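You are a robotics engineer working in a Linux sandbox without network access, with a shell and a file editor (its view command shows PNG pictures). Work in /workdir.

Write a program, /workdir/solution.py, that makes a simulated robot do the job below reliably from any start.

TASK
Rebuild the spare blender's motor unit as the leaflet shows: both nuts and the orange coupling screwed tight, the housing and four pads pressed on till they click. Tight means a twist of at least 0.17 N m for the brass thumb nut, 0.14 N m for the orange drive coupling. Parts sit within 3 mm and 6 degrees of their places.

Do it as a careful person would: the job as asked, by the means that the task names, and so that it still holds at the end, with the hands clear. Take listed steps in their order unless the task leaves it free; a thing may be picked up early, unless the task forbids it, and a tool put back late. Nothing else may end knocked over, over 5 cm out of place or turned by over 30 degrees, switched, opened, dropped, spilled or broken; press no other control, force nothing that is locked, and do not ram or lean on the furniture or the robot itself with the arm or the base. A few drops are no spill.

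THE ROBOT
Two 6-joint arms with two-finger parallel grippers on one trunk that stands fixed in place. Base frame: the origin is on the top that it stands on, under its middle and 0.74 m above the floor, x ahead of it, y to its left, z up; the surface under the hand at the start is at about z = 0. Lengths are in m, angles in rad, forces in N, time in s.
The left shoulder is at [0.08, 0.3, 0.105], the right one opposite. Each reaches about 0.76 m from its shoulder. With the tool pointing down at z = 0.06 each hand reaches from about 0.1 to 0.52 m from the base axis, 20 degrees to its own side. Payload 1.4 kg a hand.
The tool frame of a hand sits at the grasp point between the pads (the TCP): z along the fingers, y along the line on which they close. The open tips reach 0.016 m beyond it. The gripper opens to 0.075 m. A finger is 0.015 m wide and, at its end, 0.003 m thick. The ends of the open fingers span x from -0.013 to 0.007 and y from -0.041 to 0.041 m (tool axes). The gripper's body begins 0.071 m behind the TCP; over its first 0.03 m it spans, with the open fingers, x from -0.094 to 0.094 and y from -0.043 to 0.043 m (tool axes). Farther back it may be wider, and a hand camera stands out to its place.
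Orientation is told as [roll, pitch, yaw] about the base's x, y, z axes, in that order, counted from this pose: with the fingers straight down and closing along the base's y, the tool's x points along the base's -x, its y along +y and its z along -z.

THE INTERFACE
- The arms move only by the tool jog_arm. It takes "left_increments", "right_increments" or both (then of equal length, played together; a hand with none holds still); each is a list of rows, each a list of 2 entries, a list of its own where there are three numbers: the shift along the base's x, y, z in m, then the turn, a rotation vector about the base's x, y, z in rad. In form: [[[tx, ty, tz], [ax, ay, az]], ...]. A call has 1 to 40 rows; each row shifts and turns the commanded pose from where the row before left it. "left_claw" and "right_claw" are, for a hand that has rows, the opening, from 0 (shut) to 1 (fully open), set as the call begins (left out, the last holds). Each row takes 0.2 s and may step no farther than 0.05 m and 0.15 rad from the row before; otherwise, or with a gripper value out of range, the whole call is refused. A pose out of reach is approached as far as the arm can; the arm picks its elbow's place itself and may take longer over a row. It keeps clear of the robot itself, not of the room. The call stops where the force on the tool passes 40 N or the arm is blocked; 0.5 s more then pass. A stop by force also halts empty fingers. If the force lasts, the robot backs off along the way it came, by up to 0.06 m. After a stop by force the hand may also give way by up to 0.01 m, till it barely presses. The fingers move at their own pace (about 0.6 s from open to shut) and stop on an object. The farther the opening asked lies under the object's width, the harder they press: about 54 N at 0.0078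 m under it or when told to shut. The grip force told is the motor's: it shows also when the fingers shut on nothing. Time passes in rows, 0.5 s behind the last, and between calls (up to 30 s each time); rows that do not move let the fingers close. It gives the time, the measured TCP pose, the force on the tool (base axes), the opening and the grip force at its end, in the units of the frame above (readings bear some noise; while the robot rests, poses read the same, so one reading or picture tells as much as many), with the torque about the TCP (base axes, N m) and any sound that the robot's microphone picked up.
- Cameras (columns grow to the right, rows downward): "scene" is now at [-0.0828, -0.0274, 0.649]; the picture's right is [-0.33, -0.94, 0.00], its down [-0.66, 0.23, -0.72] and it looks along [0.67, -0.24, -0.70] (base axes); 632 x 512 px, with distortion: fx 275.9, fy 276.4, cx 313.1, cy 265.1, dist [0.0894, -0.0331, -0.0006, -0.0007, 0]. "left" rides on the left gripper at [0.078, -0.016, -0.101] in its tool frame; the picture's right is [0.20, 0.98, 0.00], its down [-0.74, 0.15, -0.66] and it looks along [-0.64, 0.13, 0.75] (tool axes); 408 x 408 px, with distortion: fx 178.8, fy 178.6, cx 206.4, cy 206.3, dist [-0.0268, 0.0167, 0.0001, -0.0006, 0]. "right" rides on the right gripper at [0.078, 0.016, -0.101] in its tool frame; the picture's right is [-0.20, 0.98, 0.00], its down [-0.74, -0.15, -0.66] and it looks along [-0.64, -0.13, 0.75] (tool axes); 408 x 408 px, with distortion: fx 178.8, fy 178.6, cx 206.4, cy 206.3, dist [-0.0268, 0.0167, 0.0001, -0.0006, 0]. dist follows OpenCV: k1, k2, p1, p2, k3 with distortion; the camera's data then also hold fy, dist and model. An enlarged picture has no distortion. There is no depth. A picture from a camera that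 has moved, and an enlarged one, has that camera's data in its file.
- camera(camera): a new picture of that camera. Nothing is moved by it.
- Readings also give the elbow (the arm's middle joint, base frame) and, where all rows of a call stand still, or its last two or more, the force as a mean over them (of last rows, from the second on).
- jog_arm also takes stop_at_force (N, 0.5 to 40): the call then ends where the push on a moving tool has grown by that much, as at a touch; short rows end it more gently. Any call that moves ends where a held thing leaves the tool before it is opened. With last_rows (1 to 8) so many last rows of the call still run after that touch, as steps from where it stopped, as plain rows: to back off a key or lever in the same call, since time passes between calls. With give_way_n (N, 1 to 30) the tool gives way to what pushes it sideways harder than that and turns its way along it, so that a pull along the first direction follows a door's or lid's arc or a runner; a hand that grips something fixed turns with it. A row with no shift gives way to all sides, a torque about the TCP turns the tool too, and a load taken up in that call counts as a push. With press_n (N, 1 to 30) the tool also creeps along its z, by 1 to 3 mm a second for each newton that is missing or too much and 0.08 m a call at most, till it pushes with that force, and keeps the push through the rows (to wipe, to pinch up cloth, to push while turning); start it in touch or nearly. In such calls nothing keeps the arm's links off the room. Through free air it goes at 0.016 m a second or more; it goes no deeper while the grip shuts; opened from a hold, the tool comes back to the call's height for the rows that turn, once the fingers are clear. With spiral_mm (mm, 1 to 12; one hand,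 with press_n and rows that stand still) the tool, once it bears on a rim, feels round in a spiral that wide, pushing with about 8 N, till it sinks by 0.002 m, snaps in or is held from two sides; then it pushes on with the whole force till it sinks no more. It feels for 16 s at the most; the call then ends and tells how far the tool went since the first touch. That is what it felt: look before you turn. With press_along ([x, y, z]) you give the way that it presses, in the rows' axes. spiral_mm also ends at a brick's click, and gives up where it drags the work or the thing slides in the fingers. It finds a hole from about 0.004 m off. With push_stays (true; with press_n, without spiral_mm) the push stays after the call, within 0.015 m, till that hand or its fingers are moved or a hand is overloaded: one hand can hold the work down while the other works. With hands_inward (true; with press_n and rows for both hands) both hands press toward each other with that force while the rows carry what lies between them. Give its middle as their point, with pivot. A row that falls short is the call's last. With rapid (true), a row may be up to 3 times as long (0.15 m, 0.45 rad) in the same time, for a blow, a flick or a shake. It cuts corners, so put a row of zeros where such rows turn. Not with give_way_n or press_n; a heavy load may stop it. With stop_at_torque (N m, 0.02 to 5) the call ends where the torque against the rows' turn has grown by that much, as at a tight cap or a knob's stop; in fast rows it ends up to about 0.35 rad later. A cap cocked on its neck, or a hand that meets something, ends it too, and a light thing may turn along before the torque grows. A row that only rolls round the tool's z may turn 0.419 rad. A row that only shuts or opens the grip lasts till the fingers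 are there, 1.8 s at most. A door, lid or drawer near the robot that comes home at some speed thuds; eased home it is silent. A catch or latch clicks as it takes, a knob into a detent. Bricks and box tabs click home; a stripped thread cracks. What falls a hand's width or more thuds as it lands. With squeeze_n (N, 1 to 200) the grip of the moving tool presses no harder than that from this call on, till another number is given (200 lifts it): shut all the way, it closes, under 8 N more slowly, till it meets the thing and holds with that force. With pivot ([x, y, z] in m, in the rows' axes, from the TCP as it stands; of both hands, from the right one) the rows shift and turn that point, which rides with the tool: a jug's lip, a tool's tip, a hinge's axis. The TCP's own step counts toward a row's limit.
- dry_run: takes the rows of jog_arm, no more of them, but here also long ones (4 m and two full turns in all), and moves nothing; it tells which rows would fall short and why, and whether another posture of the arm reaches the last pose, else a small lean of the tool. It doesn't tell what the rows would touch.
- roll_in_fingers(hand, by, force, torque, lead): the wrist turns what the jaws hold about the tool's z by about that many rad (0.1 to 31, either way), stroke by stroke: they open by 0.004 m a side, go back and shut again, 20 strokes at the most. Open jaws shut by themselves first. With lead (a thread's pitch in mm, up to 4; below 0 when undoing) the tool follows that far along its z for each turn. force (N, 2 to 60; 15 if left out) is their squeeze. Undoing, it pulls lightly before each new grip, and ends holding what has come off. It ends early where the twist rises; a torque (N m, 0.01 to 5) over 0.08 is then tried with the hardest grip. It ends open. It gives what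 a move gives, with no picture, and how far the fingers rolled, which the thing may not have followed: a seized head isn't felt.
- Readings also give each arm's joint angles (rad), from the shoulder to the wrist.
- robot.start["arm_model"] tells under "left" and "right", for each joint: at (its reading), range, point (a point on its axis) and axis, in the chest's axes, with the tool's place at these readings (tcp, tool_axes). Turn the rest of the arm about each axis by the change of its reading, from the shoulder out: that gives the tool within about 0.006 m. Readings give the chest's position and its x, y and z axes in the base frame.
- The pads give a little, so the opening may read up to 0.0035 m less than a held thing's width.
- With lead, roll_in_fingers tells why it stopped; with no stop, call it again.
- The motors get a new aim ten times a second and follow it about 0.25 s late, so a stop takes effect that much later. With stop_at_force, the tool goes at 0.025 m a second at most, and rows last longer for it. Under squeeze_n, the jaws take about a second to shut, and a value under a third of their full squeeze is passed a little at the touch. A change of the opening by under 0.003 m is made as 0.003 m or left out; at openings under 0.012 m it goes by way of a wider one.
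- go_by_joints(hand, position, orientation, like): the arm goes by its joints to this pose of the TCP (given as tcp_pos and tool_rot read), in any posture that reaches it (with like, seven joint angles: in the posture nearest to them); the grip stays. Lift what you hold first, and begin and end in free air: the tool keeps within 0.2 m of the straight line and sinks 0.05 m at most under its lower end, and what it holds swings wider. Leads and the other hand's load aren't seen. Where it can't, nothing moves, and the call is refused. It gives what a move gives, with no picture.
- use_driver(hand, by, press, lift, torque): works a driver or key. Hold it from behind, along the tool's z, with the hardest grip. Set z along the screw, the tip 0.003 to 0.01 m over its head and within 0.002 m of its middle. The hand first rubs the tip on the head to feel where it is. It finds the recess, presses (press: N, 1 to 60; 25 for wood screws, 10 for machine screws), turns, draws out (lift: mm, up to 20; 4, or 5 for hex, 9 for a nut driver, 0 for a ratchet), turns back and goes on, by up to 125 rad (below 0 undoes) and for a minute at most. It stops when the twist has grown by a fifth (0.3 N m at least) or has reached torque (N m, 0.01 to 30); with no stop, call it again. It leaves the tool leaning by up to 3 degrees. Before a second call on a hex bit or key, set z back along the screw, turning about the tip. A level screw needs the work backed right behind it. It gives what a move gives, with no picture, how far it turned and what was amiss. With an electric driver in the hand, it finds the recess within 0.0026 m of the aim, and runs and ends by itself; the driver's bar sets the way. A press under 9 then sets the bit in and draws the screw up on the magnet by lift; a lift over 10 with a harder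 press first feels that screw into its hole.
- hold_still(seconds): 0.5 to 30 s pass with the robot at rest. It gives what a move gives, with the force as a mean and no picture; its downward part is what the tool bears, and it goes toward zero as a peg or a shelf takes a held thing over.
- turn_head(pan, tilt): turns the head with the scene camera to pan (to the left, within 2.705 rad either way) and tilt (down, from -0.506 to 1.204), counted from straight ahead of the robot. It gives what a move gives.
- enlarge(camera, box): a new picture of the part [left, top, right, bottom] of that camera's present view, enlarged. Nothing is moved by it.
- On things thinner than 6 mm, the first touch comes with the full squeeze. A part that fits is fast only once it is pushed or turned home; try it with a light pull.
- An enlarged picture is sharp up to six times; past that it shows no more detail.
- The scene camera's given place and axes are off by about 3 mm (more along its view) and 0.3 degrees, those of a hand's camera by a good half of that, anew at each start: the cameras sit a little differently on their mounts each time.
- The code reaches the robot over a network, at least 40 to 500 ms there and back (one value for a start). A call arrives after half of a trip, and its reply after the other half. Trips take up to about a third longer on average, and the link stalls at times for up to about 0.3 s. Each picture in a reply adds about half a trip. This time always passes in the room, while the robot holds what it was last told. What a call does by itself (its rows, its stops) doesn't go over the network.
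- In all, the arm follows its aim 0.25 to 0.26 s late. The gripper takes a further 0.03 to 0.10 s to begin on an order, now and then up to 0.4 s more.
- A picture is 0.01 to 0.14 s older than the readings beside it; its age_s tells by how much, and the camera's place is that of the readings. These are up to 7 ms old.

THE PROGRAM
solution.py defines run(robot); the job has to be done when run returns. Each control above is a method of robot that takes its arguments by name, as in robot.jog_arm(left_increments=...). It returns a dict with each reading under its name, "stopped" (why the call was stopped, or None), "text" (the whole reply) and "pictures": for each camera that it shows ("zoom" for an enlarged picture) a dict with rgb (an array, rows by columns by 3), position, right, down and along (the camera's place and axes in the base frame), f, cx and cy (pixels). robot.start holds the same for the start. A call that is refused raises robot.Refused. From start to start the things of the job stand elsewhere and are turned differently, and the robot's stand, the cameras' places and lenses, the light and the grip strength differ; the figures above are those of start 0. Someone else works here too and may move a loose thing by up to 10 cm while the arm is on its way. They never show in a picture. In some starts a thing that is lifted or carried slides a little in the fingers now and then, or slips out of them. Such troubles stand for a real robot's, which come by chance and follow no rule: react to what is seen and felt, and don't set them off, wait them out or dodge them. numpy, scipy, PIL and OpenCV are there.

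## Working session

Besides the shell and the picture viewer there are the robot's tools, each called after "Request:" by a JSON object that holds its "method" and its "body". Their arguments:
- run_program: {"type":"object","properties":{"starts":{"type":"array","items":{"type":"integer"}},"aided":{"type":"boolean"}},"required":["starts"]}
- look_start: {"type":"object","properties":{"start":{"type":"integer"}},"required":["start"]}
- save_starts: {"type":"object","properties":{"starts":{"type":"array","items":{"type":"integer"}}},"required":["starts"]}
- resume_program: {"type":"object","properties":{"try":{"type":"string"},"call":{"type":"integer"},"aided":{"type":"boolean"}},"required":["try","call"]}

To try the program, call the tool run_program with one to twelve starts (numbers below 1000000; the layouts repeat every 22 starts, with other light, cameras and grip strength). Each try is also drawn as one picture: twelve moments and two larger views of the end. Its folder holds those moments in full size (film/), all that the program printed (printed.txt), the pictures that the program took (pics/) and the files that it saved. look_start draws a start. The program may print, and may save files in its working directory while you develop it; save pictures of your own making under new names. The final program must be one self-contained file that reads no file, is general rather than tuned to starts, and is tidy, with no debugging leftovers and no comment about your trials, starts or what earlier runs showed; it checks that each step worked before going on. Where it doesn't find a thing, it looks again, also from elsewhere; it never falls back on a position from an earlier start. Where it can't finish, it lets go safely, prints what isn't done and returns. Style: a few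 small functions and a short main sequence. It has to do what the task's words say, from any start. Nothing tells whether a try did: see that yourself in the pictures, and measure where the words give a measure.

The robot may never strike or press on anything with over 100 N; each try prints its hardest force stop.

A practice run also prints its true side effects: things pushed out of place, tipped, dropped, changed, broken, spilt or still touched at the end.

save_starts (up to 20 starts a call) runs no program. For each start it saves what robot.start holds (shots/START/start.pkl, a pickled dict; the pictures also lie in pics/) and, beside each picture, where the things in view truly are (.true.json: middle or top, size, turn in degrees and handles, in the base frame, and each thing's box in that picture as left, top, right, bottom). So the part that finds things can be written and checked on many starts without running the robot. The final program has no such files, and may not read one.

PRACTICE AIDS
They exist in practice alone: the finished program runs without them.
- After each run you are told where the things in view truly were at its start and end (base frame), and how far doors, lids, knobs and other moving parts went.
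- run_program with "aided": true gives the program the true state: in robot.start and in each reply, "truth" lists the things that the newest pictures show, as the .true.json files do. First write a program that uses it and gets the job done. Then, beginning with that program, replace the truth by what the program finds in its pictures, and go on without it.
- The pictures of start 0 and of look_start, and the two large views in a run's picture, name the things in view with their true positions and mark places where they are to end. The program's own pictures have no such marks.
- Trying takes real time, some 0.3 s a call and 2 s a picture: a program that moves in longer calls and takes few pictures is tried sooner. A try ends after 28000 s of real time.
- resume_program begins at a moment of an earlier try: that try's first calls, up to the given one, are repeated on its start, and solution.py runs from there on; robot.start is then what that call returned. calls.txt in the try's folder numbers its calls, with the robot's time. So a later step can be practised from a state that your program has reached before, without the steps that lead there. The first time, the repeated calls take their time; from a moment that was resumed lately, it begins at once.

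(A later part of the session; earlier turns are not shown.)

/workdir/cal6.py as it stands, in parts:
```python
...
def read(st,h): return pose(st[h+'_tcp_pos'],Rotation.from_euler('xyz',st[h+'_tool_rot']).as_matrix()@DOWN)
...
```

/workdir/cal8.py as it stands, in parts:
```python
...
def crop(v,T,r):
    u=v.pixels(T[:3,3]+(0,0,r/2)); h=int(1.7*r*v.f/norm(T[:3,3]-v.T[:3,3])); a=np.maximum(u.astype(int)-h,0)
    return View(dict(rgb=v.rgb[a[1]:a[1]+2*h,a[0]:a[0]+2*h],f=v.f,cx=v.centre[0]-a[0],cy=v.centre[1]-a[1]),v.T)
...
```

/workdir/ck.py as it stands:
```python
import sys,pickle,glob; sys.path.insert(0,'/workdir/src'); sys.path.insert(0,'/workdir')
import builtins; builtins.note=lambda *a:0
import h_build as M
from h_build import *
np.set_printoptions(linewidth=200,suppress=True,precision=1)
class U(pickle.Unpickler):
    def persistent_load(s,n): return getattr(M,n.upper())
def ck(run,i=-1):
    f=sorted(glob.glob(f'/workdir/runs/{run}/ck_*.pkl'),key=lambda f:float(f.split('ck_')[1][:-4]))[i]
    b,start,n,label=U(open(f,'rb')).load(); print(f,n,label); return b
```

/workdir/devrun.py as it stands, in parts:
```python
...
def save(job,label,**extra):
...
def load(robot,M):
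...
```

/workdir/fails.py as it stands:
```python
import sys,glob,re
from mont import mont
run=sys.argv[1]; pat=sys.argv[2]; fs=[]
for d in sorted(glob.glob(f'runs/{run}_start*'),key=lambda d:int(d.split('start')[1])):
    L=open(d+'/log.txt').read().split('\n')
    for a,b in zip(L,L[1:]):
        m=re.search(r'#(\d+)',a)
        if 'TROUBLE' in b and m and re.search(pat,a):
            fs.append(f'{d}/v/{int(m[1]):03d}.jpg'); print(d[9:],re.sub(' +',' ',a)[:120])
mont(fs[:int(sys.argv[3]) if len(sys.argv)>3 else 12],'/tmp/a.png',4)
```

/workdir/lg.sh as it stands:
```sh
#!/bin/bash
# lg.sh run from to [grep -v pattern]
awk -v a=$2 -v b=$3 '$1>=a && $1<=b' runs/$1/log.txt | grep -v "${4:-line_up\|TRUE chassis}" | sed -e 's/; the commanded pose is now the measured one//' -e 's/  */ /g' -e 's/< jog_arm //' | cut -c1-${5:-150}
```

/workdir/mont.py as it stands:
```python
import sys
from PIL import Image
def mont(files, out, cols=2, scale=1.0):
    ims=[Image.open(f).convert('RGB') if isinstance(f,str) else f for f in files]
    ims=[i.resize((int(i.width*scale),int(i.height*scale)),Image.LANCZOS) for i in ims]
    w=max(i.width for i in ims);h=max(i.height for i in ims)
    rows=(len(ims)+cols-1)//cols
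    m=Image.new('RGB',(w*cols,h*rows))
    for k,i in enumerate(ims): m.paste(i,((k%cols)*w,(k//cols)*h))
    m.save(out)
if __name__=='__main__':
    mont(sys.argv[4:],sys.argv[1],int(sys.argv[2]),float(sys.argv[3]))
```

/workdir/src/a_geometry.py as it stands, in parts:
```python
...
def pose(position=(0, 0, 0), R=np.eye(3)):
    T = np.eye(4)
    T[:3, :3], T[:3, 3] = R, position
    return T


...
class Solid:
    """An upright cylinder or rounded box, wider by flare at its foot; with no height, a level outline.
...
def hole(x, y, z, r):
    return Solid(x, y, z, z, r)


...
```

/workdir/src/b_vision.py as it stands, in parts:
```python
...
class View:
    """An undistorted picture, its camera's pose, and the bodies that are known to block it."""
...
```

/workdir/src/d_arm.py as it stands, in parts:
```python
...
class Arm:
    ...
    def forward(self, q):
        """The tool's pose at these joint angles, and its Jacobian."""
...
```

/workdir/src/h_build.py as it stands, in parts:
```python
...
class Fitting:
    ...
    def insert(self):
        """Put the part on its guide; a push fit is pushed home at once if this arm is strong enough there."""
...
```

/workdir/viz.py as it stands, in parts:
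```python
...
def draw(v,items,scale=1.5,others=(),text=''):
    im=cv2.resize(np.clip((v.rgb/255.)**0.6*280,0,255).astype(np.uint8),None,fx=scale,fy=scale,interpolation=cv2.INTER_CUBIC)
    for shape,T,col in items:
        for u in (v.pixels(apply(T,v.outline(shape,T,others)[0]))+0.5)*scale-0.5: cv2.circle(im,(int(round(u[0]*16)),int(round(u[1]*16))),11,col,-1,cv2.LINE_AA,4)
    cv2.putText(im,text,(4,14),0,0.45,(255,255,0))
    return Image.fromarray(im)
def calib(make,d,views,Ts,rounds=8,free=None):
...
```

View /tmp/a.png

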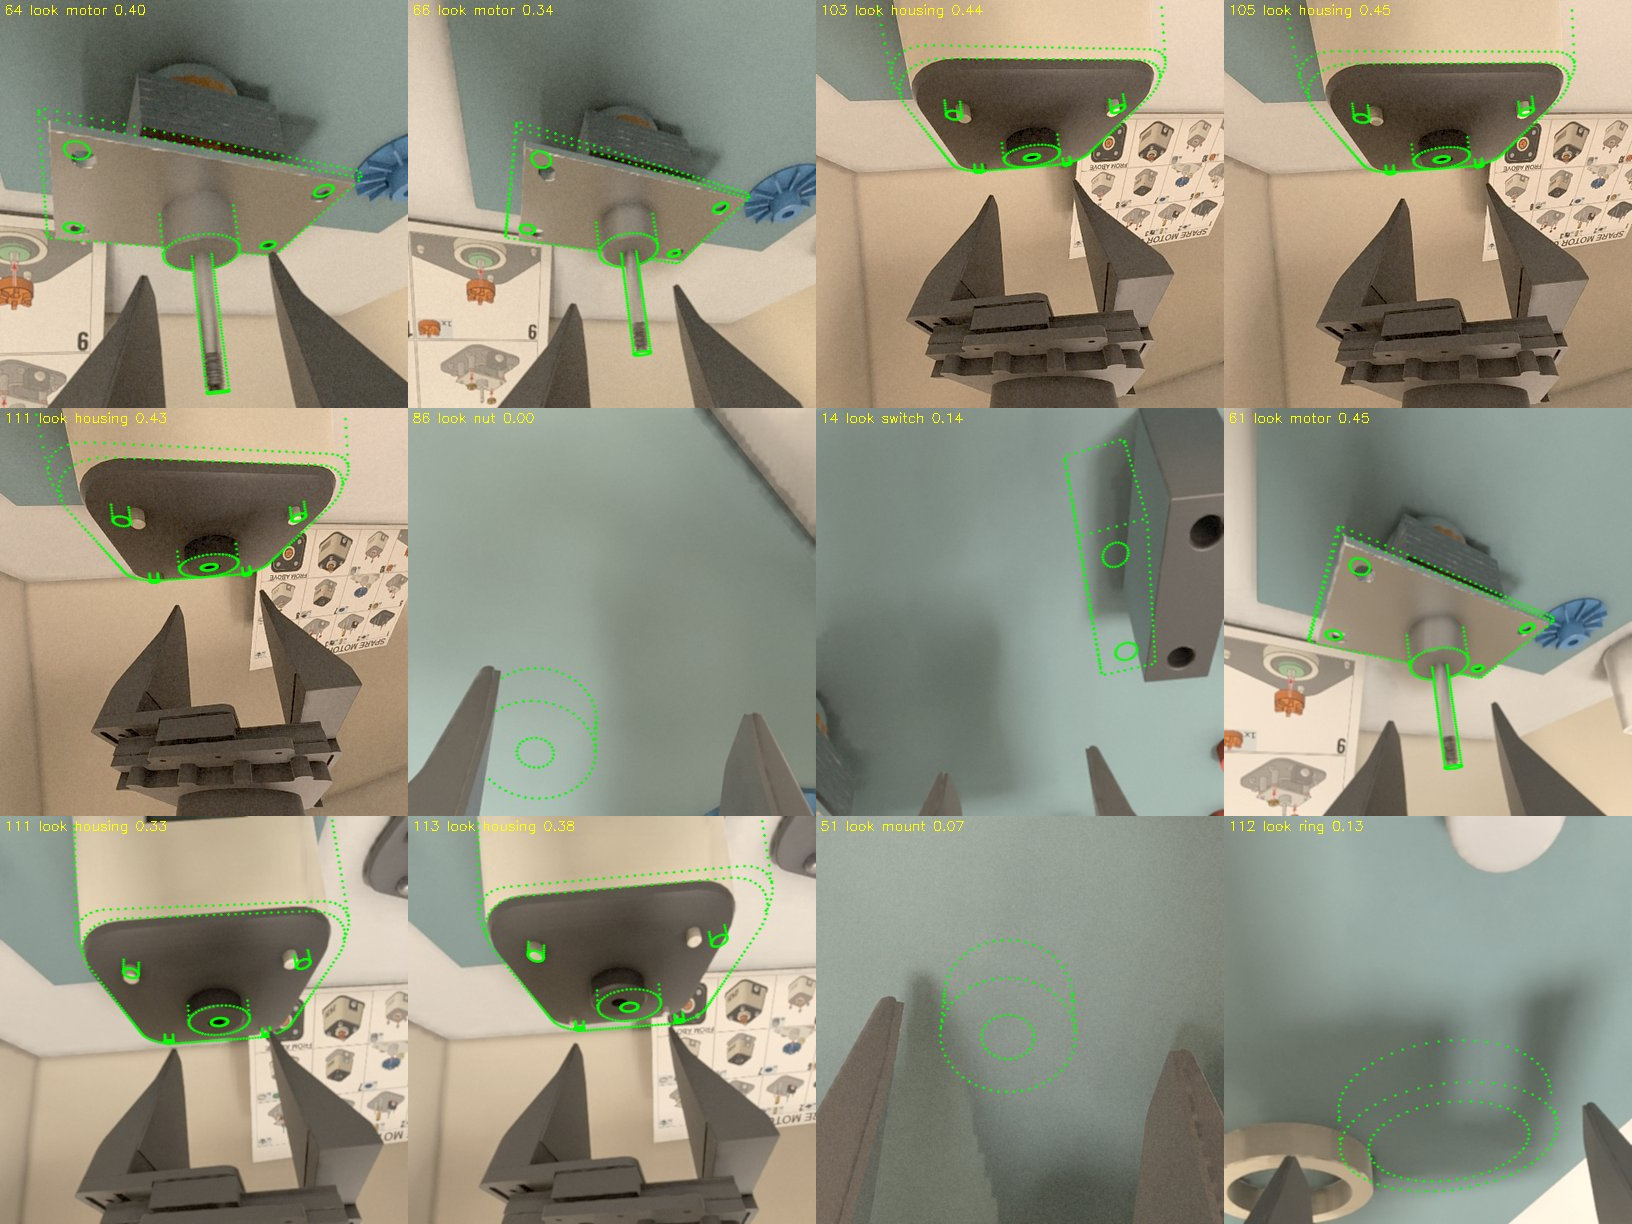

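```bash
cd /workdir; ./lg.sh 021_start0 914 1000; echo; ./lg.sh 021_start7 1030 1100; echo; ./lg.sh 021_start21 939 1010 | grep -v travel; python3 - <<'EOF'
import re,glob
from mont import mont
fs=[]
for s,k in((0,4),(7,4),(21,4)):
    d=f'runs/021_start{s}'; ids=[int(m) for m in re.findall(r'#(\d+) washer',open(d+'/log.txt').read())][:k]
    fs+=[f'{d}/v/{i:03d}.jpg' for i in ids]
mont(fs,'/tmp/a.png',4)
EOF
```

```text
 914.9 CHECKPOINT before washer call 580
 914.9 plan washer right 0.6364
 920.1 travel right -0.15 0 [-1.4 3.5 4. 5.8 -0.2 4.8]
 920.1 look #129 washer 0.95 d [ 4.3 -2.1 1.8 -6.8 2.8 0.2] at [ 398.9 -610.3 17.8]
 924.0 look #130 washer 0.77 d [-0.4 -0. 0.4 -3.1 3.7 0.1] at [ 398.8 -610.6 16.4]
 925.4 at grip [-1.3 -0. 0.7 6.5 3.2 1.7]
 927.0 gripped 0.0269 25.2 [-1.8 0.1 -1. 5.9 5.4 1.5]
 932.7 travel right -0.07 0 [ 2. -2.7 6.1 10.5 -19.4 0.5]
 932.7 look #131 housing 0.76 d [ 0.4 1. -0.8 -2.4 3.6 3.3] at [ 361.4 -215.9 12.8]
 932.7 held #132 washer 0.68 d [ -0.6 -0.3 -0.1 -7. -44.3 -0.7] at [ 363.8 -219.7 166.7]
 938.9 look #133 housing 0.74 d [ 0.1 -1.3 0.2 1.4 -0.6 -6.3] at [ 363.2 -216.8 14. ]
 938.9 held #134 washer 0.71 d [ 0.5 0. -0.4 -4.8 -15.6 -0. ] at [ 363.9 -216. 149.7]
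 947.6 lowered washer to 0.0065 at [ 0.5 -0.1 7.2] [3.3, 1.5, 1.0]
 948.9 lowered washer to -0.003 at [-0.2 -0.2 5.6] [3.7, 1.2, 6.2]
 949.7 the right tool went since the first touch: [0.0001, 0.0001, -0.0002]
 967.1 SPIRAL washer at [ 0.6 -0.3 4.8]
 967.9 look #135 housing 0.74 d [-0.3 0.8 -0.1 -2.5 0.1 3.2] at [ 362.8 -216.2 13.9]
 967.9 held #136 washer 0.89 d [ 0. 0.1 -0.1 3.5 -2.1 0.1] at [ 363.3 -216.3 138.3]
 967.9 SEEN washer [ 0. -0.5 5.8] [ 7.3 -30.8 -2.6]
 973.3 look #137 housing 0.77 d [ 0.3 -0.6 -0. 2.3 -0.7 -1.1] at [ 363.2 -216.7 13.9]
 973.3 held #138 washer 0.67 d [ 0. -0.1 -0. -2.5 -2.1 -0. ] at [ 362.3 -215.4 150.7]
 980.3 lowered washer to 0.0065 at [-0.2 0.2 8.9] [3.6, 1.6, 1.3]
 981.5 lowered washer to -0.003 at [-0.8 0.1 5.4] [3.5, 2.0, 8.2]
 982.3 the right tool went since the first touch: [0.0001, 0.0, 0.0]
 999.7 SPIRAL washer at [-0.4 -0.3 4.8]

1030.0 CHECKPOINT before washer call 576
1030.0 plan washer right 0.6482
1035.3 travel right -0.15 0 [ 0.1 2. 7. 2. -6.7 -1.2]
1035.3 look #135 washer 0.93 d [ 9.7 1.6 5.6 -4.8 5.4 0.2] at [ 424.1 -580.9 21.6]
1041.7 look #136 washer 0.83 d [-1.3 -0.1 1.3 -0.8 3.4 0.1] at [ 423.2 -581.3 17.3]
1044.7 at grip [ 0.3 -0.6 0.3 -1.8 -3.3 -0.5]
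1046.8 gripped 0.027 21.9 [-0.1 -0.5 -2.2 -0.8 -1.3 1.3]
1053.0 travel right -0.15 0 [ 3.2 -3.4 5.7 10.8 -18.3 3.2]
1053.0 look #137 housing 0.67 d [-0.4 -0.7 -3.4 -6.2 12.9 1.1] at [ 372.9 -211. 10.3]
1053.0 held #138 washer 0.59 d [ -0.3 -0.1 0.5 -14.5 9. -0.3] at [ 378.7 -212.9 169.1]
1058.1 look #139 housing 0.71 d [ 0.2 0.5 0.3 2.8 -2.2 -1.5] at [ 377.3 -208.7 13.6]
1058.1 held #140 washer 0.62 d [ 0.2 0. -0.2 2.2 -7.4 -0. ] at [ 377. -209.6 148.9]
1062.3 lowered washer to 0.0065 at [-0.4 0.1 8.3] [4.0, 1.2, 3.1]
1063.6 lowered washer to -0.003 at [-0.6 0.2 8.1] [3.6, 2.5, 7.7]
1064.6 the right tool went since the first touch: [0.0003, 0.0, 0.0002]
1082.2 SPIRAL washer at [ 0.1 -0.5 8.1]
1083.1 look #141 housing 0.73 d [-0.6 0.3 -0.4 -1.1 1.8 1.6] at [ 376.4 -208.7 13.3]
1083.1 held #142 washer 0.73 d [ 0. -0. -0. -0.3 -0.1 -0. ] at [ 376.5 -208.3 141. ]
1083.1 SEEN washer [-0.3 0.3 8.8] [ 34.8 -36.4 0.3]
1089.4 look #143 housing 0.72 d [ 0.4 -0. 0.4 1.9 -0.7 0.2] at [ 376.8 -208.9 13.9]
1089.4 held #144 washer 0.62 d [ 0. 0. -0. -1.1 -1.6 0. ] at [ 375.9 -208. 149.9]

 939.1 CHECKPOINT before washer call 516
 939.1 plan washer right 0.9416
 944.8 look #123 washer 0.43 d [ -2.8 -12.7 -7. 0.3 1.4 0. ] at [ 359. -364.4 9. ]
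 944.8 TROUBLE the washer is not where it was
 952.3 unit #124 housing 0.87 d [15.2 -4.4 0.1 -1. -1.6 5.7] at [337.2 80.2 13.6]
 952.3 survey 19
 952.3 plan washer right 0.9389
 967.8 look #125 washer 0.83 d [-18. -7.1 5. -1.8 9.3 0.1] at [ 343.7 -358.8 21. ]
 970.4 look #126 washer 0.65 d [0.2 0.3 0.1 1.4 8. 0. ] at [ 340.1 -357.9 16.1]
 972.4 at grip [-0.4 -1.3 -0.5 0.5 4.9 -2. ]
 974.4 gripped 0.0267 22.1 [-0.2 -0.9 -1.8 2.6 5. 2.4]
 981.5 look #127 housing 0.80 d [-18.8 1.6 -6.9 -13.7 7.6 -0.6] at [318.1 81.7 7.1]
 981.5 held #128 washer 0.55 d [ 0.3 0.2 0.4 -1.1 27.8 0.9] at [338.8 77.9 174.5]
 991.1 look #129 housing 0.63 d [ 0.7 -0.9 1. 2.1 2.5 -3.2] at [319.1 82.6 14.5]
 991.1 held #130 washer 0.55 d [-0.3 -0.4 0.2 1.8 5.6 -0. ] at [318.3 82.6 151.9]
 997.5 lowered washer to 0.0065 at [ 0.5 -0.2 9.1] [2.3, 5.1, 2.9]
 999.0 lowered washer to -0.003 at [ 0.4 -0.1 8.5] [1.6, 4.0, 6.0]
1000.0 the right tool went since the first touch: [0.0001, 0.0006, -0.0004]
```

View /tmp/a.png

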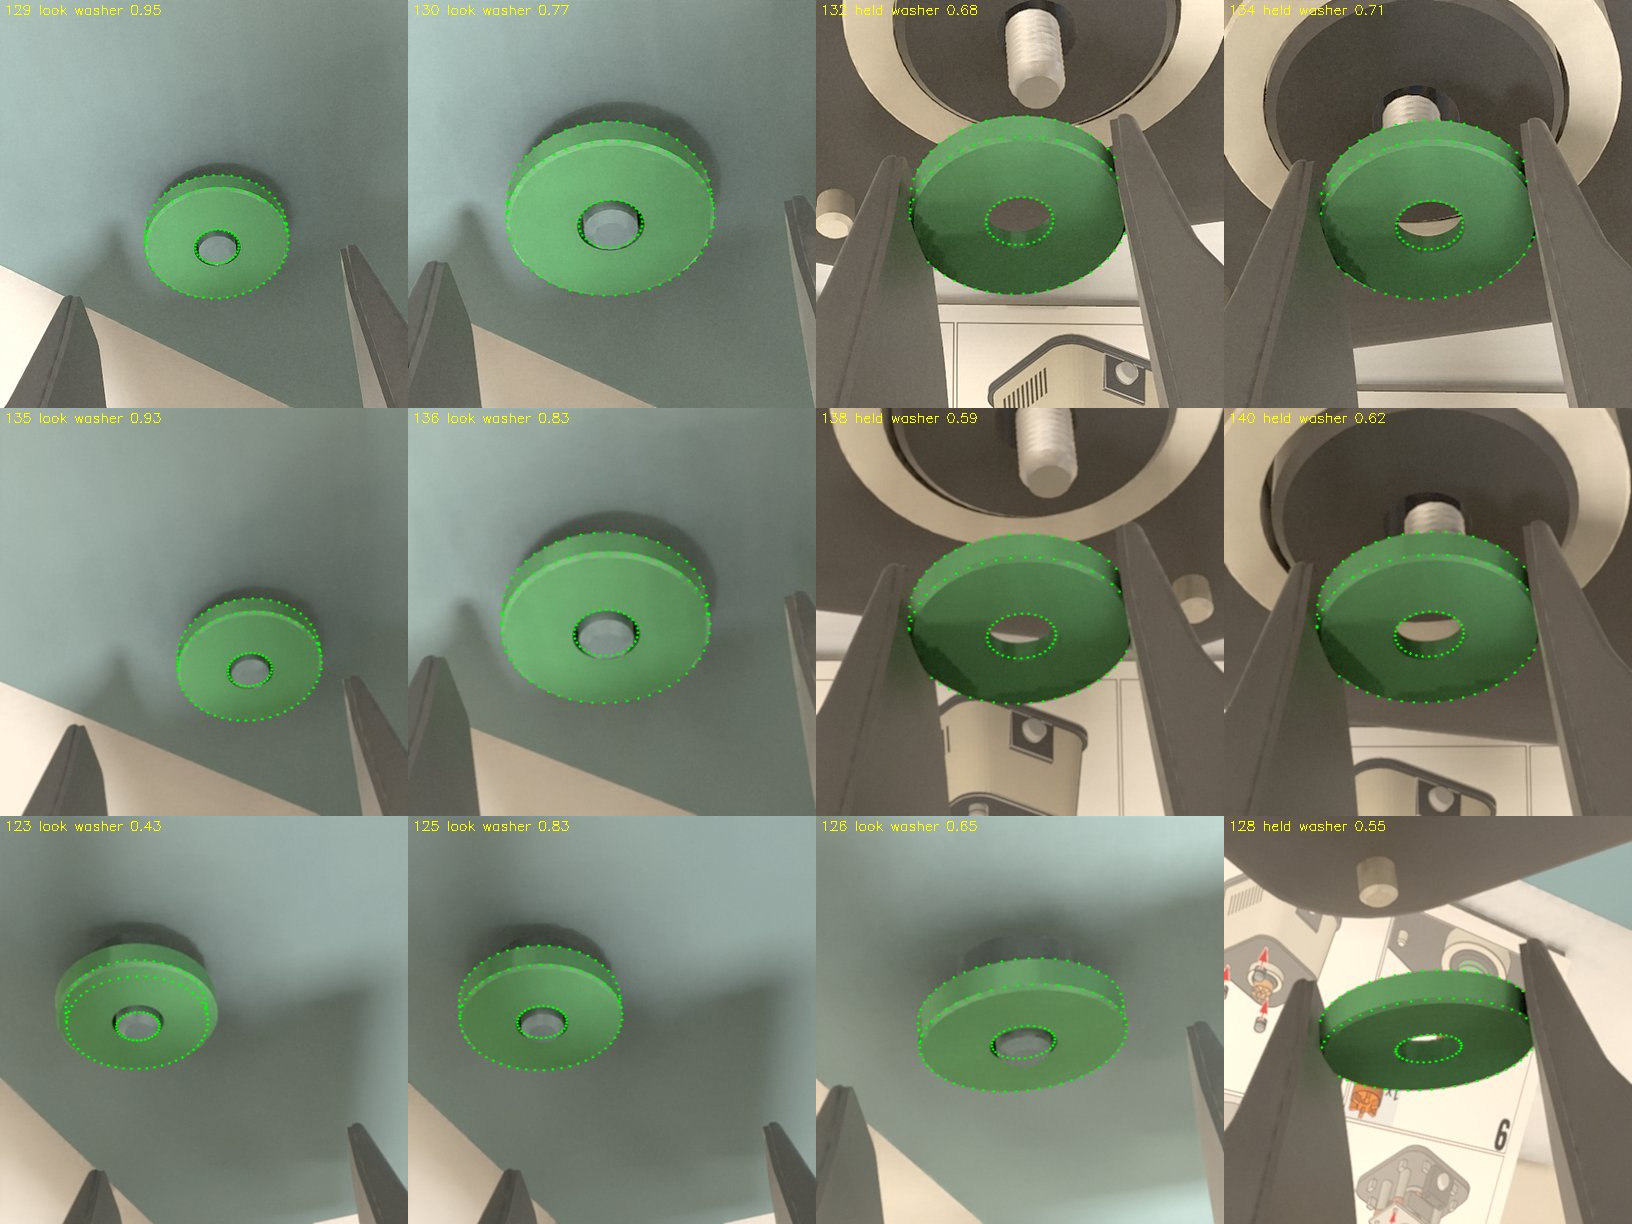

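```bash
cd /workdir; ./lg.sh 021_start7 1485 1640 "line_up\|TRUE chassis\|travel" 135; grep -h -B2 "stopped on its way" runs/021_start{0,1,7}/log.txt | grep -v "GAVE\|TROUBLE\|^--" | cut -c1-330 | sed -n 3,8p; python3 fails.py 021 'look #\d+ (coupling|pad)' 8
```

```text
1485.3 CHECKPOINT before coupling call 795
1485.3 plan coupling right 0.505
1488.2 look #187 coupling 0.66 d [32. -3.3 2. 1.8 -0.2 -0. ] at [ 364.4 -552.8 10. ]
1491.0 look #188 coupling 0.58 d [ 0.3 3.2 -1.3 -4.6 -0.3 0.1] at [ 364.4 -549.2 6.7]
1494.6 at grip [-0. -0.3 -2.3 2.3 0.5 1.5]
1496.5 gripped 0.0313 21.3 [ 0.3 0.4 -2.6 3.3 1.4 1.3]
1502.7 look #189 housing 0.61 d [-2.6 -0.3 -2.3 -0.8 4.9 4.2] at [ 386.4 -192.4 13.3]
1502.7 held #190 coupling 0.53 d [ 0.4 0.1 -1.5 -13. 35.3 0.4] at [ 392.3 -193.1 170.7]
1507.6 look #191 housing 0.63 d [ 1.1 -0.7 1. -0.5 -3. -6.4] at [ 390. -192.4 15.1]
1507.6 held #192 coupling 0.52 d [ -0.4 -0.1 0.5 -17.5 -6.6 0. ] at [ 388.5 -191.6 150.4]
1517.5 lowered coupling to 0.0027 at [-0.2 1.4 5.1] [4.3, 1.4, 4.4]
1517.5 look #193 housing 0.68 d [ 0. 0. -0.1 -0.3 1.6 1. ] at [ 389.7 -192.2 14.5]
1517.5 held #194 coupling 0.52 d [ 0.9 -0. -1.1 -2.9 -9.3 0. ] at [ 389.9 -190.9 140.8]
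1517.5 SEEN coupling [0.2 1.2 4.1] [ -2.2 -11.8 0.6]
1521.1 strokes right [ 1.4 0.2 -0.8 1.4]
1521.1 right hand out of reach, approached as far as the arm can: row 17 (row 17: joint 4 at its end (1 is at the shoulder); short by 0
1525.7 look #195 housing 0.79 d [-3.5 -0.9 -1.3 -4.9 7.9 7.6] at [ 386.4 -193.1 13.1]
1532.1 stroke 0 [ 1. 3. -2.6] [0.14, -0.11, 0.1] 0.0302
1532.1 TRUE coupling [[0.367, -0.21], [0.139, 0.157], -151.0, 0]
1537.5 stroke 1 [ 3.3 0.7 -1.4] [0.06, -0.09, 0.11] 0.0307
1542.7 stroke 2 [ 3.2 0.9 -1.8] [-0.02, -0.06, 0.12] 0.031
1548.3 stroke 3 [ 3.7 0.6 -1.3] [0.02, -0.11, 0.09] 0.0304
1553.4 stroke 4 [ 3.7 0.3 -1. ] [0.03, -0.15, 0.12] 0.0299
1555.5 stopped in row 3 (right hand): the torque grew by the amount asked
1556.8 stroke 5 [ 1. -4.1 -0.8] [-0.03, 0.16, -0.15] 0.0307
1556.8 TRUE coupling [[0.367, -0.21], [0.138, 0.156], 64.0, 0]
1571.0 tighten [ 1. 5.9 -0.3 19.9 -5.3 -2177.2] [0.06, -0.23, 0.07] 0.0302
1573.1 stopped in row 4 (right hand): the torque grew by the amount asked
1574.5 stroke 6 [ 0.5 -5.3 -1.9] [-0.02, 0.08, -0.11] 0.031
1586.7 tighten [ 0.8 6.6 -0.5 21.2 0.2 -2183.8] [0.19, -0.1, 0.05] 0.0302
1592.3 stroke 7 [ 4.1 0.3 -2.7] [-0.05, -0.01, 0.08] 0.0307
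1594.4 stopped in row 3 (right hand): the torque grew by the amount asked
1595.7 stroke 8 [ 1.2 -2.6 -2.3] [-0.05, 0.19, -0.06] 0.031
1599.7 stopped in row 18 (right hand): the torque grew by the amount asked
1607.1 tighten [ -1.9 2.1 -0.1 1.3 8.3 -834.2] [-0.05, -0.09, 0.06] 0.0299
1609.8 CHECK #196 coupling 0.71 d [ -0. 0.9 2.2 8.2 -25.7 0. ] at [ 389.1 -191. 138.8]
1609.8 TRUE coupling [[0.367, -0.21], [0.136, 0.154], -25.0, 0]
1612.3 CHECKPOINT before pad call 863
1612.3 plan pad right 0.71
1612.3 relay [160. 0. 0.] 0.008961 0.6278
1618.5 look #197 pad 0.18 d [ 15.7 4.6 -26.7 -1.7 -0.3 0. ] at [ 270.9 -387.6 -18.7]
1618.5 TROUBLE the pad is not where it was
1625.7 unit #198 housing 0.84 d [-19.2 -20. -2.9 4.8 2.1 9.9] at [ 369.8 -211.9 11.4]
1625.7 survey 19
1625.7 plan pad right 0.6118
1625.7 relay [160. 0. 0.] 0.008961 0.5349
1224.3   < jog_arm right hand out of reach, approached as far as the arm can: row 12 (row 12: the arm would meet the robot's body; short by 0.013 m and 0.07 rad)
1228.7 travel right -0.15 0.0007679  [  21.8   16.6   53.9  -66.4 -138.   209.8]
1228.7   < jog_arm right hand out of reach, approached as far as the arm can: row 2 (row 2: the arm would meet the robot's body; short by 0.028 m and 0.122 rad)
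1230.5 travel right -0 0  [  21.7   16.1   53.8  -66.3 -138.   207.1]
1236.6   < jog_arm right hand out of reach, approached as far as the arm can: row 17 (row 17: the arm would meet the robot's body; short by 0.029 m and 0.087 rad)
1248.4 travel right -0 0  [ 18.6  -3.1  30.8 -43.6 -97.8  28.4]
start0 1088.8 look #150 coupling 0.43 d [ 1.1 -1.8 -1.7 4.1 -1.9 -0. ] at [ 316.8 -576.3 6.3]
start0 1117.9 look #153 coupling 0.43 d [ 1.4 -2. -1.3 3.3 -1.3 -0.1] at [ 316.8 -576.5 6.7]
start0 1180.7 look #160 pad 0.28 d [ 6.2 17.6 1.2 0.3 -0.6 0. ] at [ 260.6 -381.1 9.2]
start0 1202.3 look #162 pad 0.28 d [ 9.7 17.4 -4.7 -2.3 -0.1 0. ] at [ 264.1 -381.4 3.3]
start1 1343.6 look #179 coupling 0.21 d [26.8 -0.1 16. 0.8 -0.3 -0. ] at [ 346.8 -556.2 24. ]
start1 1365.9 look #181 coupling 0.24 d [28.3 -2.4 17.3 -1.3 0.7 -0. ] at [ 347.6 -559. 25.3]
start1 1394.0 look #185 coupling 0.21 d [-14.5 -5.4 -4.6 -1.5 3.4 0. ] at [ 304.9 -561.9 3.4]
start1 1399.5 look #186 pad 0.42 d [17.5 8.6 -1.1 -3.2 -0.7 -0. ] at [ 273.9 -384.6 6.9]
start1 1421.9 look #188 pad 0.38 d [16.8 6.6 0.7 -2. 1.1 -0. ] at [ 273.2 -386.6 8.7]
start1 1449.8 look #192 pad 0.41 d [21.5 4.5 13.4 -0.8 1.4 0. ] at [ 278. -388.7 21.4]
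start1 1452.3 look #193 pad 0.43 d [22.5 3.6 11.2 -0.2 0.2 -0. ] at [ 279. -389.6 19.2]
start1 1475.2 look #195 pad 0.37 d [20. 5.1 13.8 -0.2 1. 0. ] at [ 276.4 -388.1 21.8]
start1 1570.0 look #207 pad 0.41 d [ 3.7 -0.5 -2.5 -2. 2.1 0.2] at [ 267.2 -395.7 5.5]
start1 1615.6 look #212 pad 0.22 d [15.1 14.7 0.5 -0.8 -1.2 -0. ] at [ 268. -384.8 8.5]
start6 1360.5 look #158 coupling 0.23 d [ -5.5 -11. 1.5 0.9 2.9 0. ] at [ 275.5 -316.8 9.5]
start6 1388.2 look #160 coupling 0.22 d [ -9.3 -11. 4.9 2.4 0.8 -0. ] at [ 271.7 -316.8 12.9]
start6 1437.5 look #166 coupling 0.12 d [ 10.7 -22.8 3.3 0.7 -1.1 -0. ] at [ 291.7 -328.6 11.3]
start6 1453.4 look #167 pad 0.20 d [20.4 9. 16.1 -1.6 3.9 0. ] at [ 241.8 -128.7 24.1]
start6 1481.9 look #169 pad 0.20 d [-7.6 -6.8 3.1 -0.4 0.8 0. ] at [ 213.8 -144.4 11.1]
start6 1534.4 look #175 pad 0.26 d [-2.6 25.5 19.6 -0.7 -0.4 0. ] at [ 218.7 -112.1 27.6]
start6 1560.6 look #177 pad 0.35 d [10.4 44.3 -2.1 -2.7 -2.9 -0. ] at [231.7 -93.4 5.9]
start6 1613.9 look #182 pad 0.14 d [-14.6 -12.9 -1.1 0.1 0. -0. ] at [ 206.8 -150.6 6.9]
start6 1654.2 look #185 pad 0.14 d [ 1.7 0.4 8.9 0.1 0.1 -0. ] at [ 223.1 -137.2 16.9]
start7 1618.5 look #197 pad 0.18 d [ 15.7 4.6 -26.7 -1.7 -0.3 0. ] at [ 270.9 -387.6 -18.7]
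start7 1642.5 look #199 pad 0.18 d [ 11.6 12.3 -19.4 0.4 -2.6 -0. ] at [ 266.8 -380.1 -11.4]
start11 1119.6 look #150 coupling 0.27 d [-11.9 -24. -24.4 -1.1 0.6 0. ] at [ 307.8 -359.9 -16.4]
start11 1140.9 look #152 coupling 0.30 d [11.5 21.6 4.1 -2.2 3.5 0. ] at [ 331.9 -310.5 12.1]
start11 1186.9 look #157 pad 0.30 d [ 0.7 -2.1 6.2 -0.9 0.2 -0. ] at [ 243.5 -178.5 14.2]
start11 1212.7 look #159 pad 0.25 d [ 3. -1.9 5.7 -0.8 0.6 0. ] at [ 245.7 -178.3 13.7]
start11 1244.3 look #162 pad 0.33 d [ 3.9 10.2 15.1 -1.1 -0.3 0. ] at [ 246.7 -166.2 23.1]
start11 1268.8 look #164 pad 0.39 d [6.6 9.4 2. 1.7 1. 0. ] at [ 249.4 -167. 10. ]
start11 1315.6 look #169 pad 0.28 d [ 8.8 -5.8 -18.7 0.9 -0.7 -0. ] at [ 251.5 -182.3 -10.7]
start11 1341.7 look #171 pad 0.26 d [ 5.4 -1.5 -13.6 -1.2 0.8 0. ] at [ 248. -177.9 -5.6]
start11 1368.7 look #174 pad 0.28 d [ 0.9 6.8 6.9 -2.3 1. -0. ] at [ 243.6 -169.7 14.9]
start11 1392.7 look #176 pad 0.25 d [ 6.2 -3.8 -18.8 -2.5 -0.1 0. ] at [ 248.9 -180.3 -10.8]
start21 1157.7 look #147 coupling 0.25 d [ 4.8 -13.3 5.6 -1.3 -2.2 -0. ] at [ 287.7 -322.5 13.6]
start21 1184.9 look #149 coupling 0.25 d [ 2.2 -14.2 -9.6 -0.2 2.1 0. ] at [ 285.1 -323.4 -1.6]
start21 1235.5 look #155 coupling 0.04 d [ -3.7 -6.8 -16.2 0.1 -0.9 0. ] at [ 279.2 -316.1 -8.2]
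start21 1252.8 look #156 pad 0.33 d [ 0.3 -26.3 21.4 -0.4 -0.3 0. ] at [ 224.4 -168.5 29.4]
start21 1282.6 look #158 pad 0.39 d [ 2.6 -30.2 17.1 0.2 0.1 -0. ] at [ 226.6 -172.4 25.1]
start21 1339.4 look #164 pad 0.30 d [ -9. -22.3 -0.1 -0.5 -1.3 -0. ] at [ 215. -164.5 7.9]
start21 1354.2 look #165 pad 0.05 d [ 15.3 -10.4 14.1 0.1 -0.3 -0. ] at [ 239.3 -152.6 22.1]
start21 1383.7 look #167 pad 0.04 d [31.2 -2.4 -5.7 -0.1 -0.1 -0. ] at [ 255.2 -144.6 2.3]
start21 1432.9 look #173 pad 0.10 d [ 32.5 -11. 13.2 0.4 -0.3 0. ] at [ 256.6 -153.1 21.2]
start21 1450.0 look #174 pad 0.39 d [ -4.8 -30.9 15.1 -0.6 -0.3 0. ] at [ 219.3 -173. 23.1]
start21 1480.3 look #176 pad 0.37 d [ -1.9 -36. 9.3 -0.6 1.1 -0. ] at [ 222.2 -178.2 17.3]
start21 1535.4 look #182 pad 0.30 d [ -5.3 -17.1 9.9 -2.8 0.1 0. ] at [ 218.8 -159.3 17.9]
start21 1540.2 look #183 pad 0.34 d [ -3.4 -23.6 16.5 -0.2 -0.9 -0. ] at [ 220.6 -165.7 24.5]
start21 1567.2 look #185 pad 0.45 d [ 1.4 -34.4 7.2 0.1 1.4 -0. ] at [ 225.4 -176.6 15.2]
```

View /tmp/a.png

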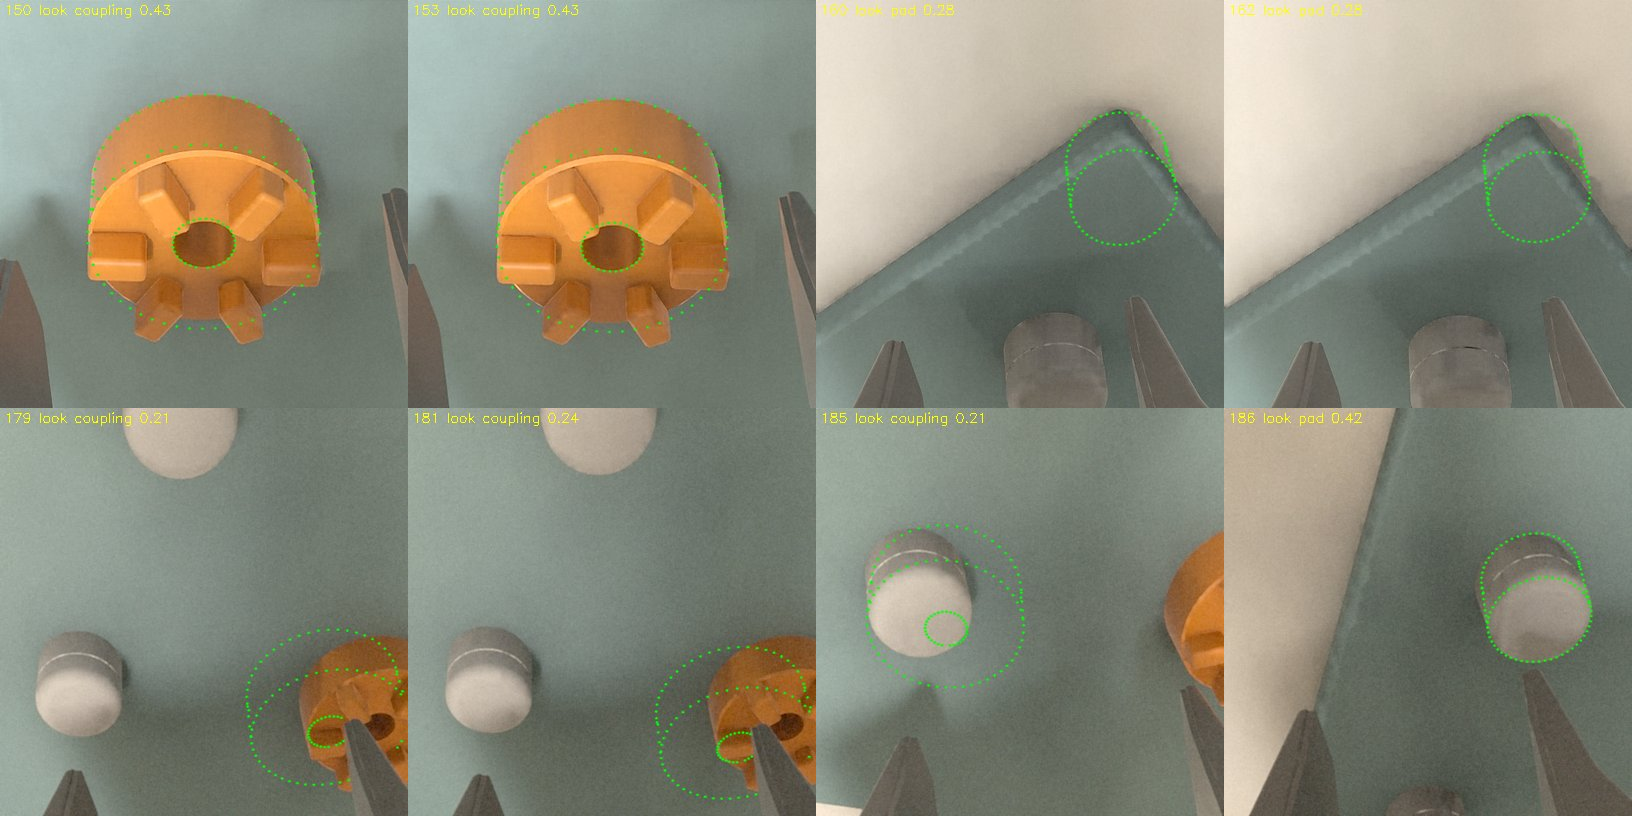

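```bash
cd /workdir
cat viz.py | head -40; grep -h "out of reach" runs/021_start*/log.txt | sed -e 's/.*row [0-9]*: //' -e 's/;.*//' | sort | uniq -c; grep -B3 "meet the robot" runs/021_start0/log.txt | head -4 | cut -c1-150;  python3 - <<'EOF'
from ck import *
b=ck('021_start0',4); a=b.arms[1]; np.set_printoptions(precision=2); print(a.q, a.limits.T, a.offsets)
for l in (0,-.15,-.25):
    print(l,[round(float(norm((a.forward(q+(0,l,0,0,0,0))[0]@pose(-DOWN@LINKS[5]))[:2,3]-a.base[:2])),3) for q in np.linspace(a.q,PARKED,8)])
EOF
```

```text
import sys,pickle; sys.path.insert(0,'/workdir/src'); sys.path.insert(0,'/workdir')
from b_vision import *
from PIL import Image
from mont import mont
np.set_printoptions(linewidth=200,suppress=True,precision=2)
def draw(v,items,scale=1.5,others=(),text=''):
    im=cv2.resize(np.clip((v.rgb/255.)**0.6*280,0,255).astype(np.uint8),None,fx=scale,fy=scale,interpolation=cv2.INTER_CUBIC)
    for shape,T,col in items:
        for u in (v.pixels(apply(T,v.outline(shape,T,others)[0]))+0.5)*scale-0.5: cv2.circle(im,(int(round(u[0]*16)),int(round(u[1]*16))),11,col,-1,cv2.LINE_AA,4)
    cv2.putText(im,text,(4,14),0,0.45,(255,255,0))
    return Image.fromarray(im)
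def calib(make,d,views,Ts,rounds=8,free=None):
    d=dict(d); free=free or list(d); n=len(free); m=len(views)
    from scipy.spatial import cKDTree
    for rnd in range(rounds):
        M=make(**d); win=max(2.5,8-1.2*rnd); H=np.zeros((n+6*m,)*2); b=np.zeros(n+6*m); H[:n,:n]=np.eye(n)*0.3; sc=[]
        for i,v in enumerate(views):
            Ts[i],s=fit(v,M,Ts[i],(.01,.01,.05,.05)); T=Ts[i]; sc.append(round(s,2)); eye=(inv(T)@v.T)[:3,3]
            pts=lambda M:np.vstack([e[0] for s in M for e in s.edges(eye)])
            P,D=v.outline(M,T); U,N=v.normals(P,D,T); Q,g=v.edges_near(U,N,win); r=((Q-U)*N).sum(1); A0=pts(M); idx=cKDTree(A0).query(P)[1]
            J=np.zeros((len(P),n+6*m))
            for j,k in enumerate(free):
                for e in(1e-3,-1e-3):
                    A1=pts(make(**{**d,k:d[k]+e}))
                    if A1.shape==A0.shape and abs(A1-A0).max()<2e-5: J[:,j]=((v.pixels(apply(T,A1[idx]))-U)*N).sum(1)/e; break
            for j in range(6): e=np.eye(6)[j]*1e-6; J[:,n+6*i+j]=((v.pixels(apply(T@pose(e[:3],turn(e[3:])),P))-U)*N).sum(1)/1e-6
            w=np.clip((g-0.08)/0.25,0,1)/(1+(r/(0.4*win))**2)**2; H+=J.T@(J*w[:,None]); b+=J.T@(w*r); sl=slice(n+6*i,n+6*i+6); H[sl,sl]+=np.diag([1e4]*3+[400]*3)
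        x=np.linalg.solve(H,b)
        for k,t in zip(free,x): d[k]+=t
        for i in range(m): e=x[n+6*i:n+6*i+6]; Ts[i]=Ts[i]@pose(e[:3],turn(e[3:]))
    sd=np.sqrt(np.diag(inv(H)))[:n]*0.5
    print(' '.join(f'{k}={d[k]:.2f}({s:.2f})' for k,s in zip(free,sd)),sc)
    return d,Ts
      1 joint 4 at its end (1 is at the shoulder)
      6 the arm can't take that pose from this posture
     11 the arm would meet the robot's body
1224.3 look #165 chassis 0.62 d [-18.2  -2.8   0.3  26.  -84.3   0.2] at [ 333.6 -221.1    0.3]
1224.3 offsets [  14.8  429.3 -422.1  304.4   15.1  -11.3]
1224.3 plan pad right 0.3281
1224.3   < jog_arm right hand out of reach, approached as far as the arm can: row 12 (row 12: the arm would meet the robot's body; short by 0.013 m an
/workdir/runs/021_start0/ck_531.0.pkl 343 before nut
[ 0.53  0.2   1.65  1.33  1.57 -1.86] [[-2.58 -1.54  0.03 -1.54  0.03 -2.06]
 [ 3.02  2.06  3.05  1.54  3.11  2.06]] [-0.    0.01 -0.02 -0.01  0.   -0.03]
0 [0.322, 0.307, 0.286, 0.258, 0.223, 0.181, 0.133, 0.079]
-0.15 [0.292, 0.271, 0.244, 0.21, 0.169, 0.123, 0.071, 0.014]
-0.25 [0.269, 0.244, 0.213, 0.175, 0.132, 0.083, 0.029, 0.029]
```

```bash
cd /workdir; ./lg.sh 021_start3 324 350 "xxx" 160; python3 - <<'EOF'
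from PIL import Image
import glob
im=Image.open(sorted(glob.glob('runs/021_start3/survey_3*.jpg'))[0]); print(im.size); im.crop((0,0,im.width*2//3,im.height)).save('/tmp/a.png')
EOF
```

```text
 324.4 CHECKPOINT before motor call 204
 324.4 plan motor right 0.6833
 330.2 travel right -0.15 0 [ 1.1 -1.7 15.2 22.7 -20.3 -5.4]
 330.2 look #59 motor 0.53 d [ 11.5 5.5 1.1 4. -12.4 -19.2] at [450.5 62.3 9.1]
 338.7 line_up 3 [ 0.2 -1. -0.7 1.2 2.5 3.3]
 338.7 look #60 motor 0.76 d [ 3.4 0.1 -0.7 5.8 6.3 17.3] at [450. 60.7 6.8]
 342.8 at grip [ 0.2 -0.9 3.4 4.1 -5.2 1.3]
 344.0 gripped 0.0294 54 [-0. -0.6 3.5 5. -4.7 2.2]
 345.3 stopped in row 5 (right hand): the held thing left the tool
 347.4 TROUBLE the motor slipped out of the fingers
 348.8 travel left -0 0 [ 0.1 -0. -3.4 -2.6 10.1 3.7]
(1672, 671)
```

View /tmp/a.png

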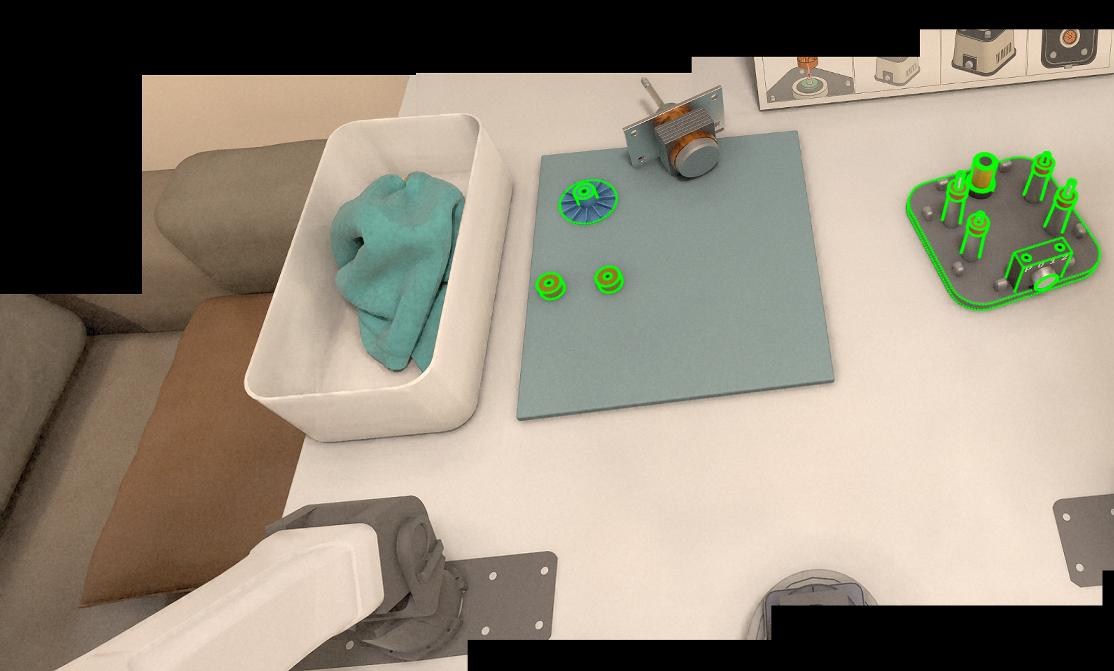

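```bash
cd /workdir; for s in 0 1 2 3 6 7 11 21; do grep -B1 -A2 "left the tool" runs/021_start$s/log.txt | grep -A3 "gripped\|travel" | grep -v "stroke\|tighten\|^--" | sed -e 's/; the commanded pose is now the measured one//' -e 's/  */ /g' -e 's/< jog_arm //' | cut -c1-120 | sed "s/^/s$s/"; done; sed -n 214,222p runs/021_start3/calls.txt; ls runs/021_start3/film
```

```text
s0 820.7 gripped 0.0416 54 [ 0.2 0.5 1.4 2.9 -3.7 4.4]
s0 822.0 stopped in row 5 (right hand): the held thing left the tool
s0 824.4 TROUBLE the housing slipped out of the fingers
s0 825.8 travel left -0 0 [-0.5 -0.2 0.6 -0.1 -0.1 -2.3]
s3 344.0 gripped 0.0294 54 [-0. -0.6 3.5 5. -4.7 2.2]
s3 345.3 stopped in row 5 (right hand): the held thing left the tool
s3 347.4 TROUBLE the motor slipped out of the fingers
s3 348.8 travel left -0 0 [ 0.1 -0. -3.4 -2.6 10.1 3.7]
214 342.8 s jog_arm
215 344.0 s jog_arm
216 345.3 s jog_arm
217 347.4 s jog_arm
218 348.8 s jog_arm
219 353.8 s jog_arm
220 355.1 s turn_head
221 355.3 s camera
222 355.6 s enlarge
00_0s.png
01_38s.png
02_65s.png
03_82s.png
04_100s.png
05_129s.png
06_163s.png
07_200s.png
08_240s.png
09_284s.png
10_341s.png
11_392s.png
```

```bash
cd /workdir; cat > cv.py <<'EOF'
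import sys,re,glob; sys.path.insert(0,'/workdir')
from viz import *
import builtins; builtins.note=lambda *a:0
from h_build import *
def loadv(run,n):
    d=pickle.load(open(f'/workdir/runs/{run}/v/{n:03d}.pkl','rb'))
    v=View(dict(rgb=cv2.imdecode(d['rgb'],1),f=d['f'],cx=d['centre'][0],cy=d['centre'][1]),d['T'],d['blockers']); return v,d
def ids(run,pat): return [int(m) for m in re.findall(pat,open(f'/workdir/runs/{run}/log.txt').read())]
EOF
cat > /tmp/c2.py <<'EOF'
from cv import *
L=[('021_start0',n) for n in ids('021_start0',r'look #(\d+) coupling')[:3]]+[('021_start7',n) for n in ids('021_start7',r'#(\d+) coupling')]
vs,Ts=zip(*[(v,d['fit']) for v,d in (loadv(*a) for a in L)]); Ts=list(Ts)
def mk(h,rt,bore,z0): return [Solid(0,0,z0,h,rt,flare=16-rt,shows='t'),Solid(0,0,z0,h-1,16,shows='bs'),hole(0,0,h,bore)]
d,Ts=calib(mk,dict(h=12,rt=15.3,bore=4.3,z0=0),vs,Ts,free=['rt','bore','z0'])
ims=[draw(v,[(mk(**d),T,(0,255,0))],1) for v,T in list(zip(vs,Ts))[1::2][:4]]
L=[('020_start0',n) for n in ids('020_start0',r'#(\d+) pad')]
vs,Ts=zip(*[(v,d['fit']) for v,d in (loadv(*a) for a in L)]); Ts=list(Ts)
def mk(h,r,seam): return [Solid(0,0,0,h,r,shows='tbs'),Solid(0,0,0,seam,r+0.2,shows='t')]
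d,Ts=calib(mk,dict(h=13,r=9,seam=7),vs,Ts,free=['h','seam'])
ims+=[draw(v,[(mk(**d),T,(0,255,0))],1) for v,T in [list(zip(vs,Ts))[i] for i in (1,2,4,5)]]
W=Image.new('RGB',(408*4,408*2))
for i,im in enumerate(ims): W.paste(im,(408*(i%4),408*(i//4)))
W.save('/tmp/a.png')
EOF
export OMP_NUM_THREADS=1 OPENBLAS_NUM_THREADS=1; PYTHONPATH=/workdir python3 /tmp/c2.py
```

```text
Traceback (most recent call last):
  File "/tmp/c2.py", line 1, in <module>
    from cv import *
  File "/workdir/cv.py", line 2, in <module>
    from viz import *
  File "/workdir/viz.py", line 2, in <module>
    from b_vision import *
  File "/workdir/src/b_vision.py", line 1, in <module>
    from a_geometry import *  # dev
    ^^^^^^^^^^^^^^^^^^^^^^^^
  File "/workdir/src/a_geometry.py", line 5, in <module>
    import cv2
ModuleNotFoundError: No module named 'cv2'
```

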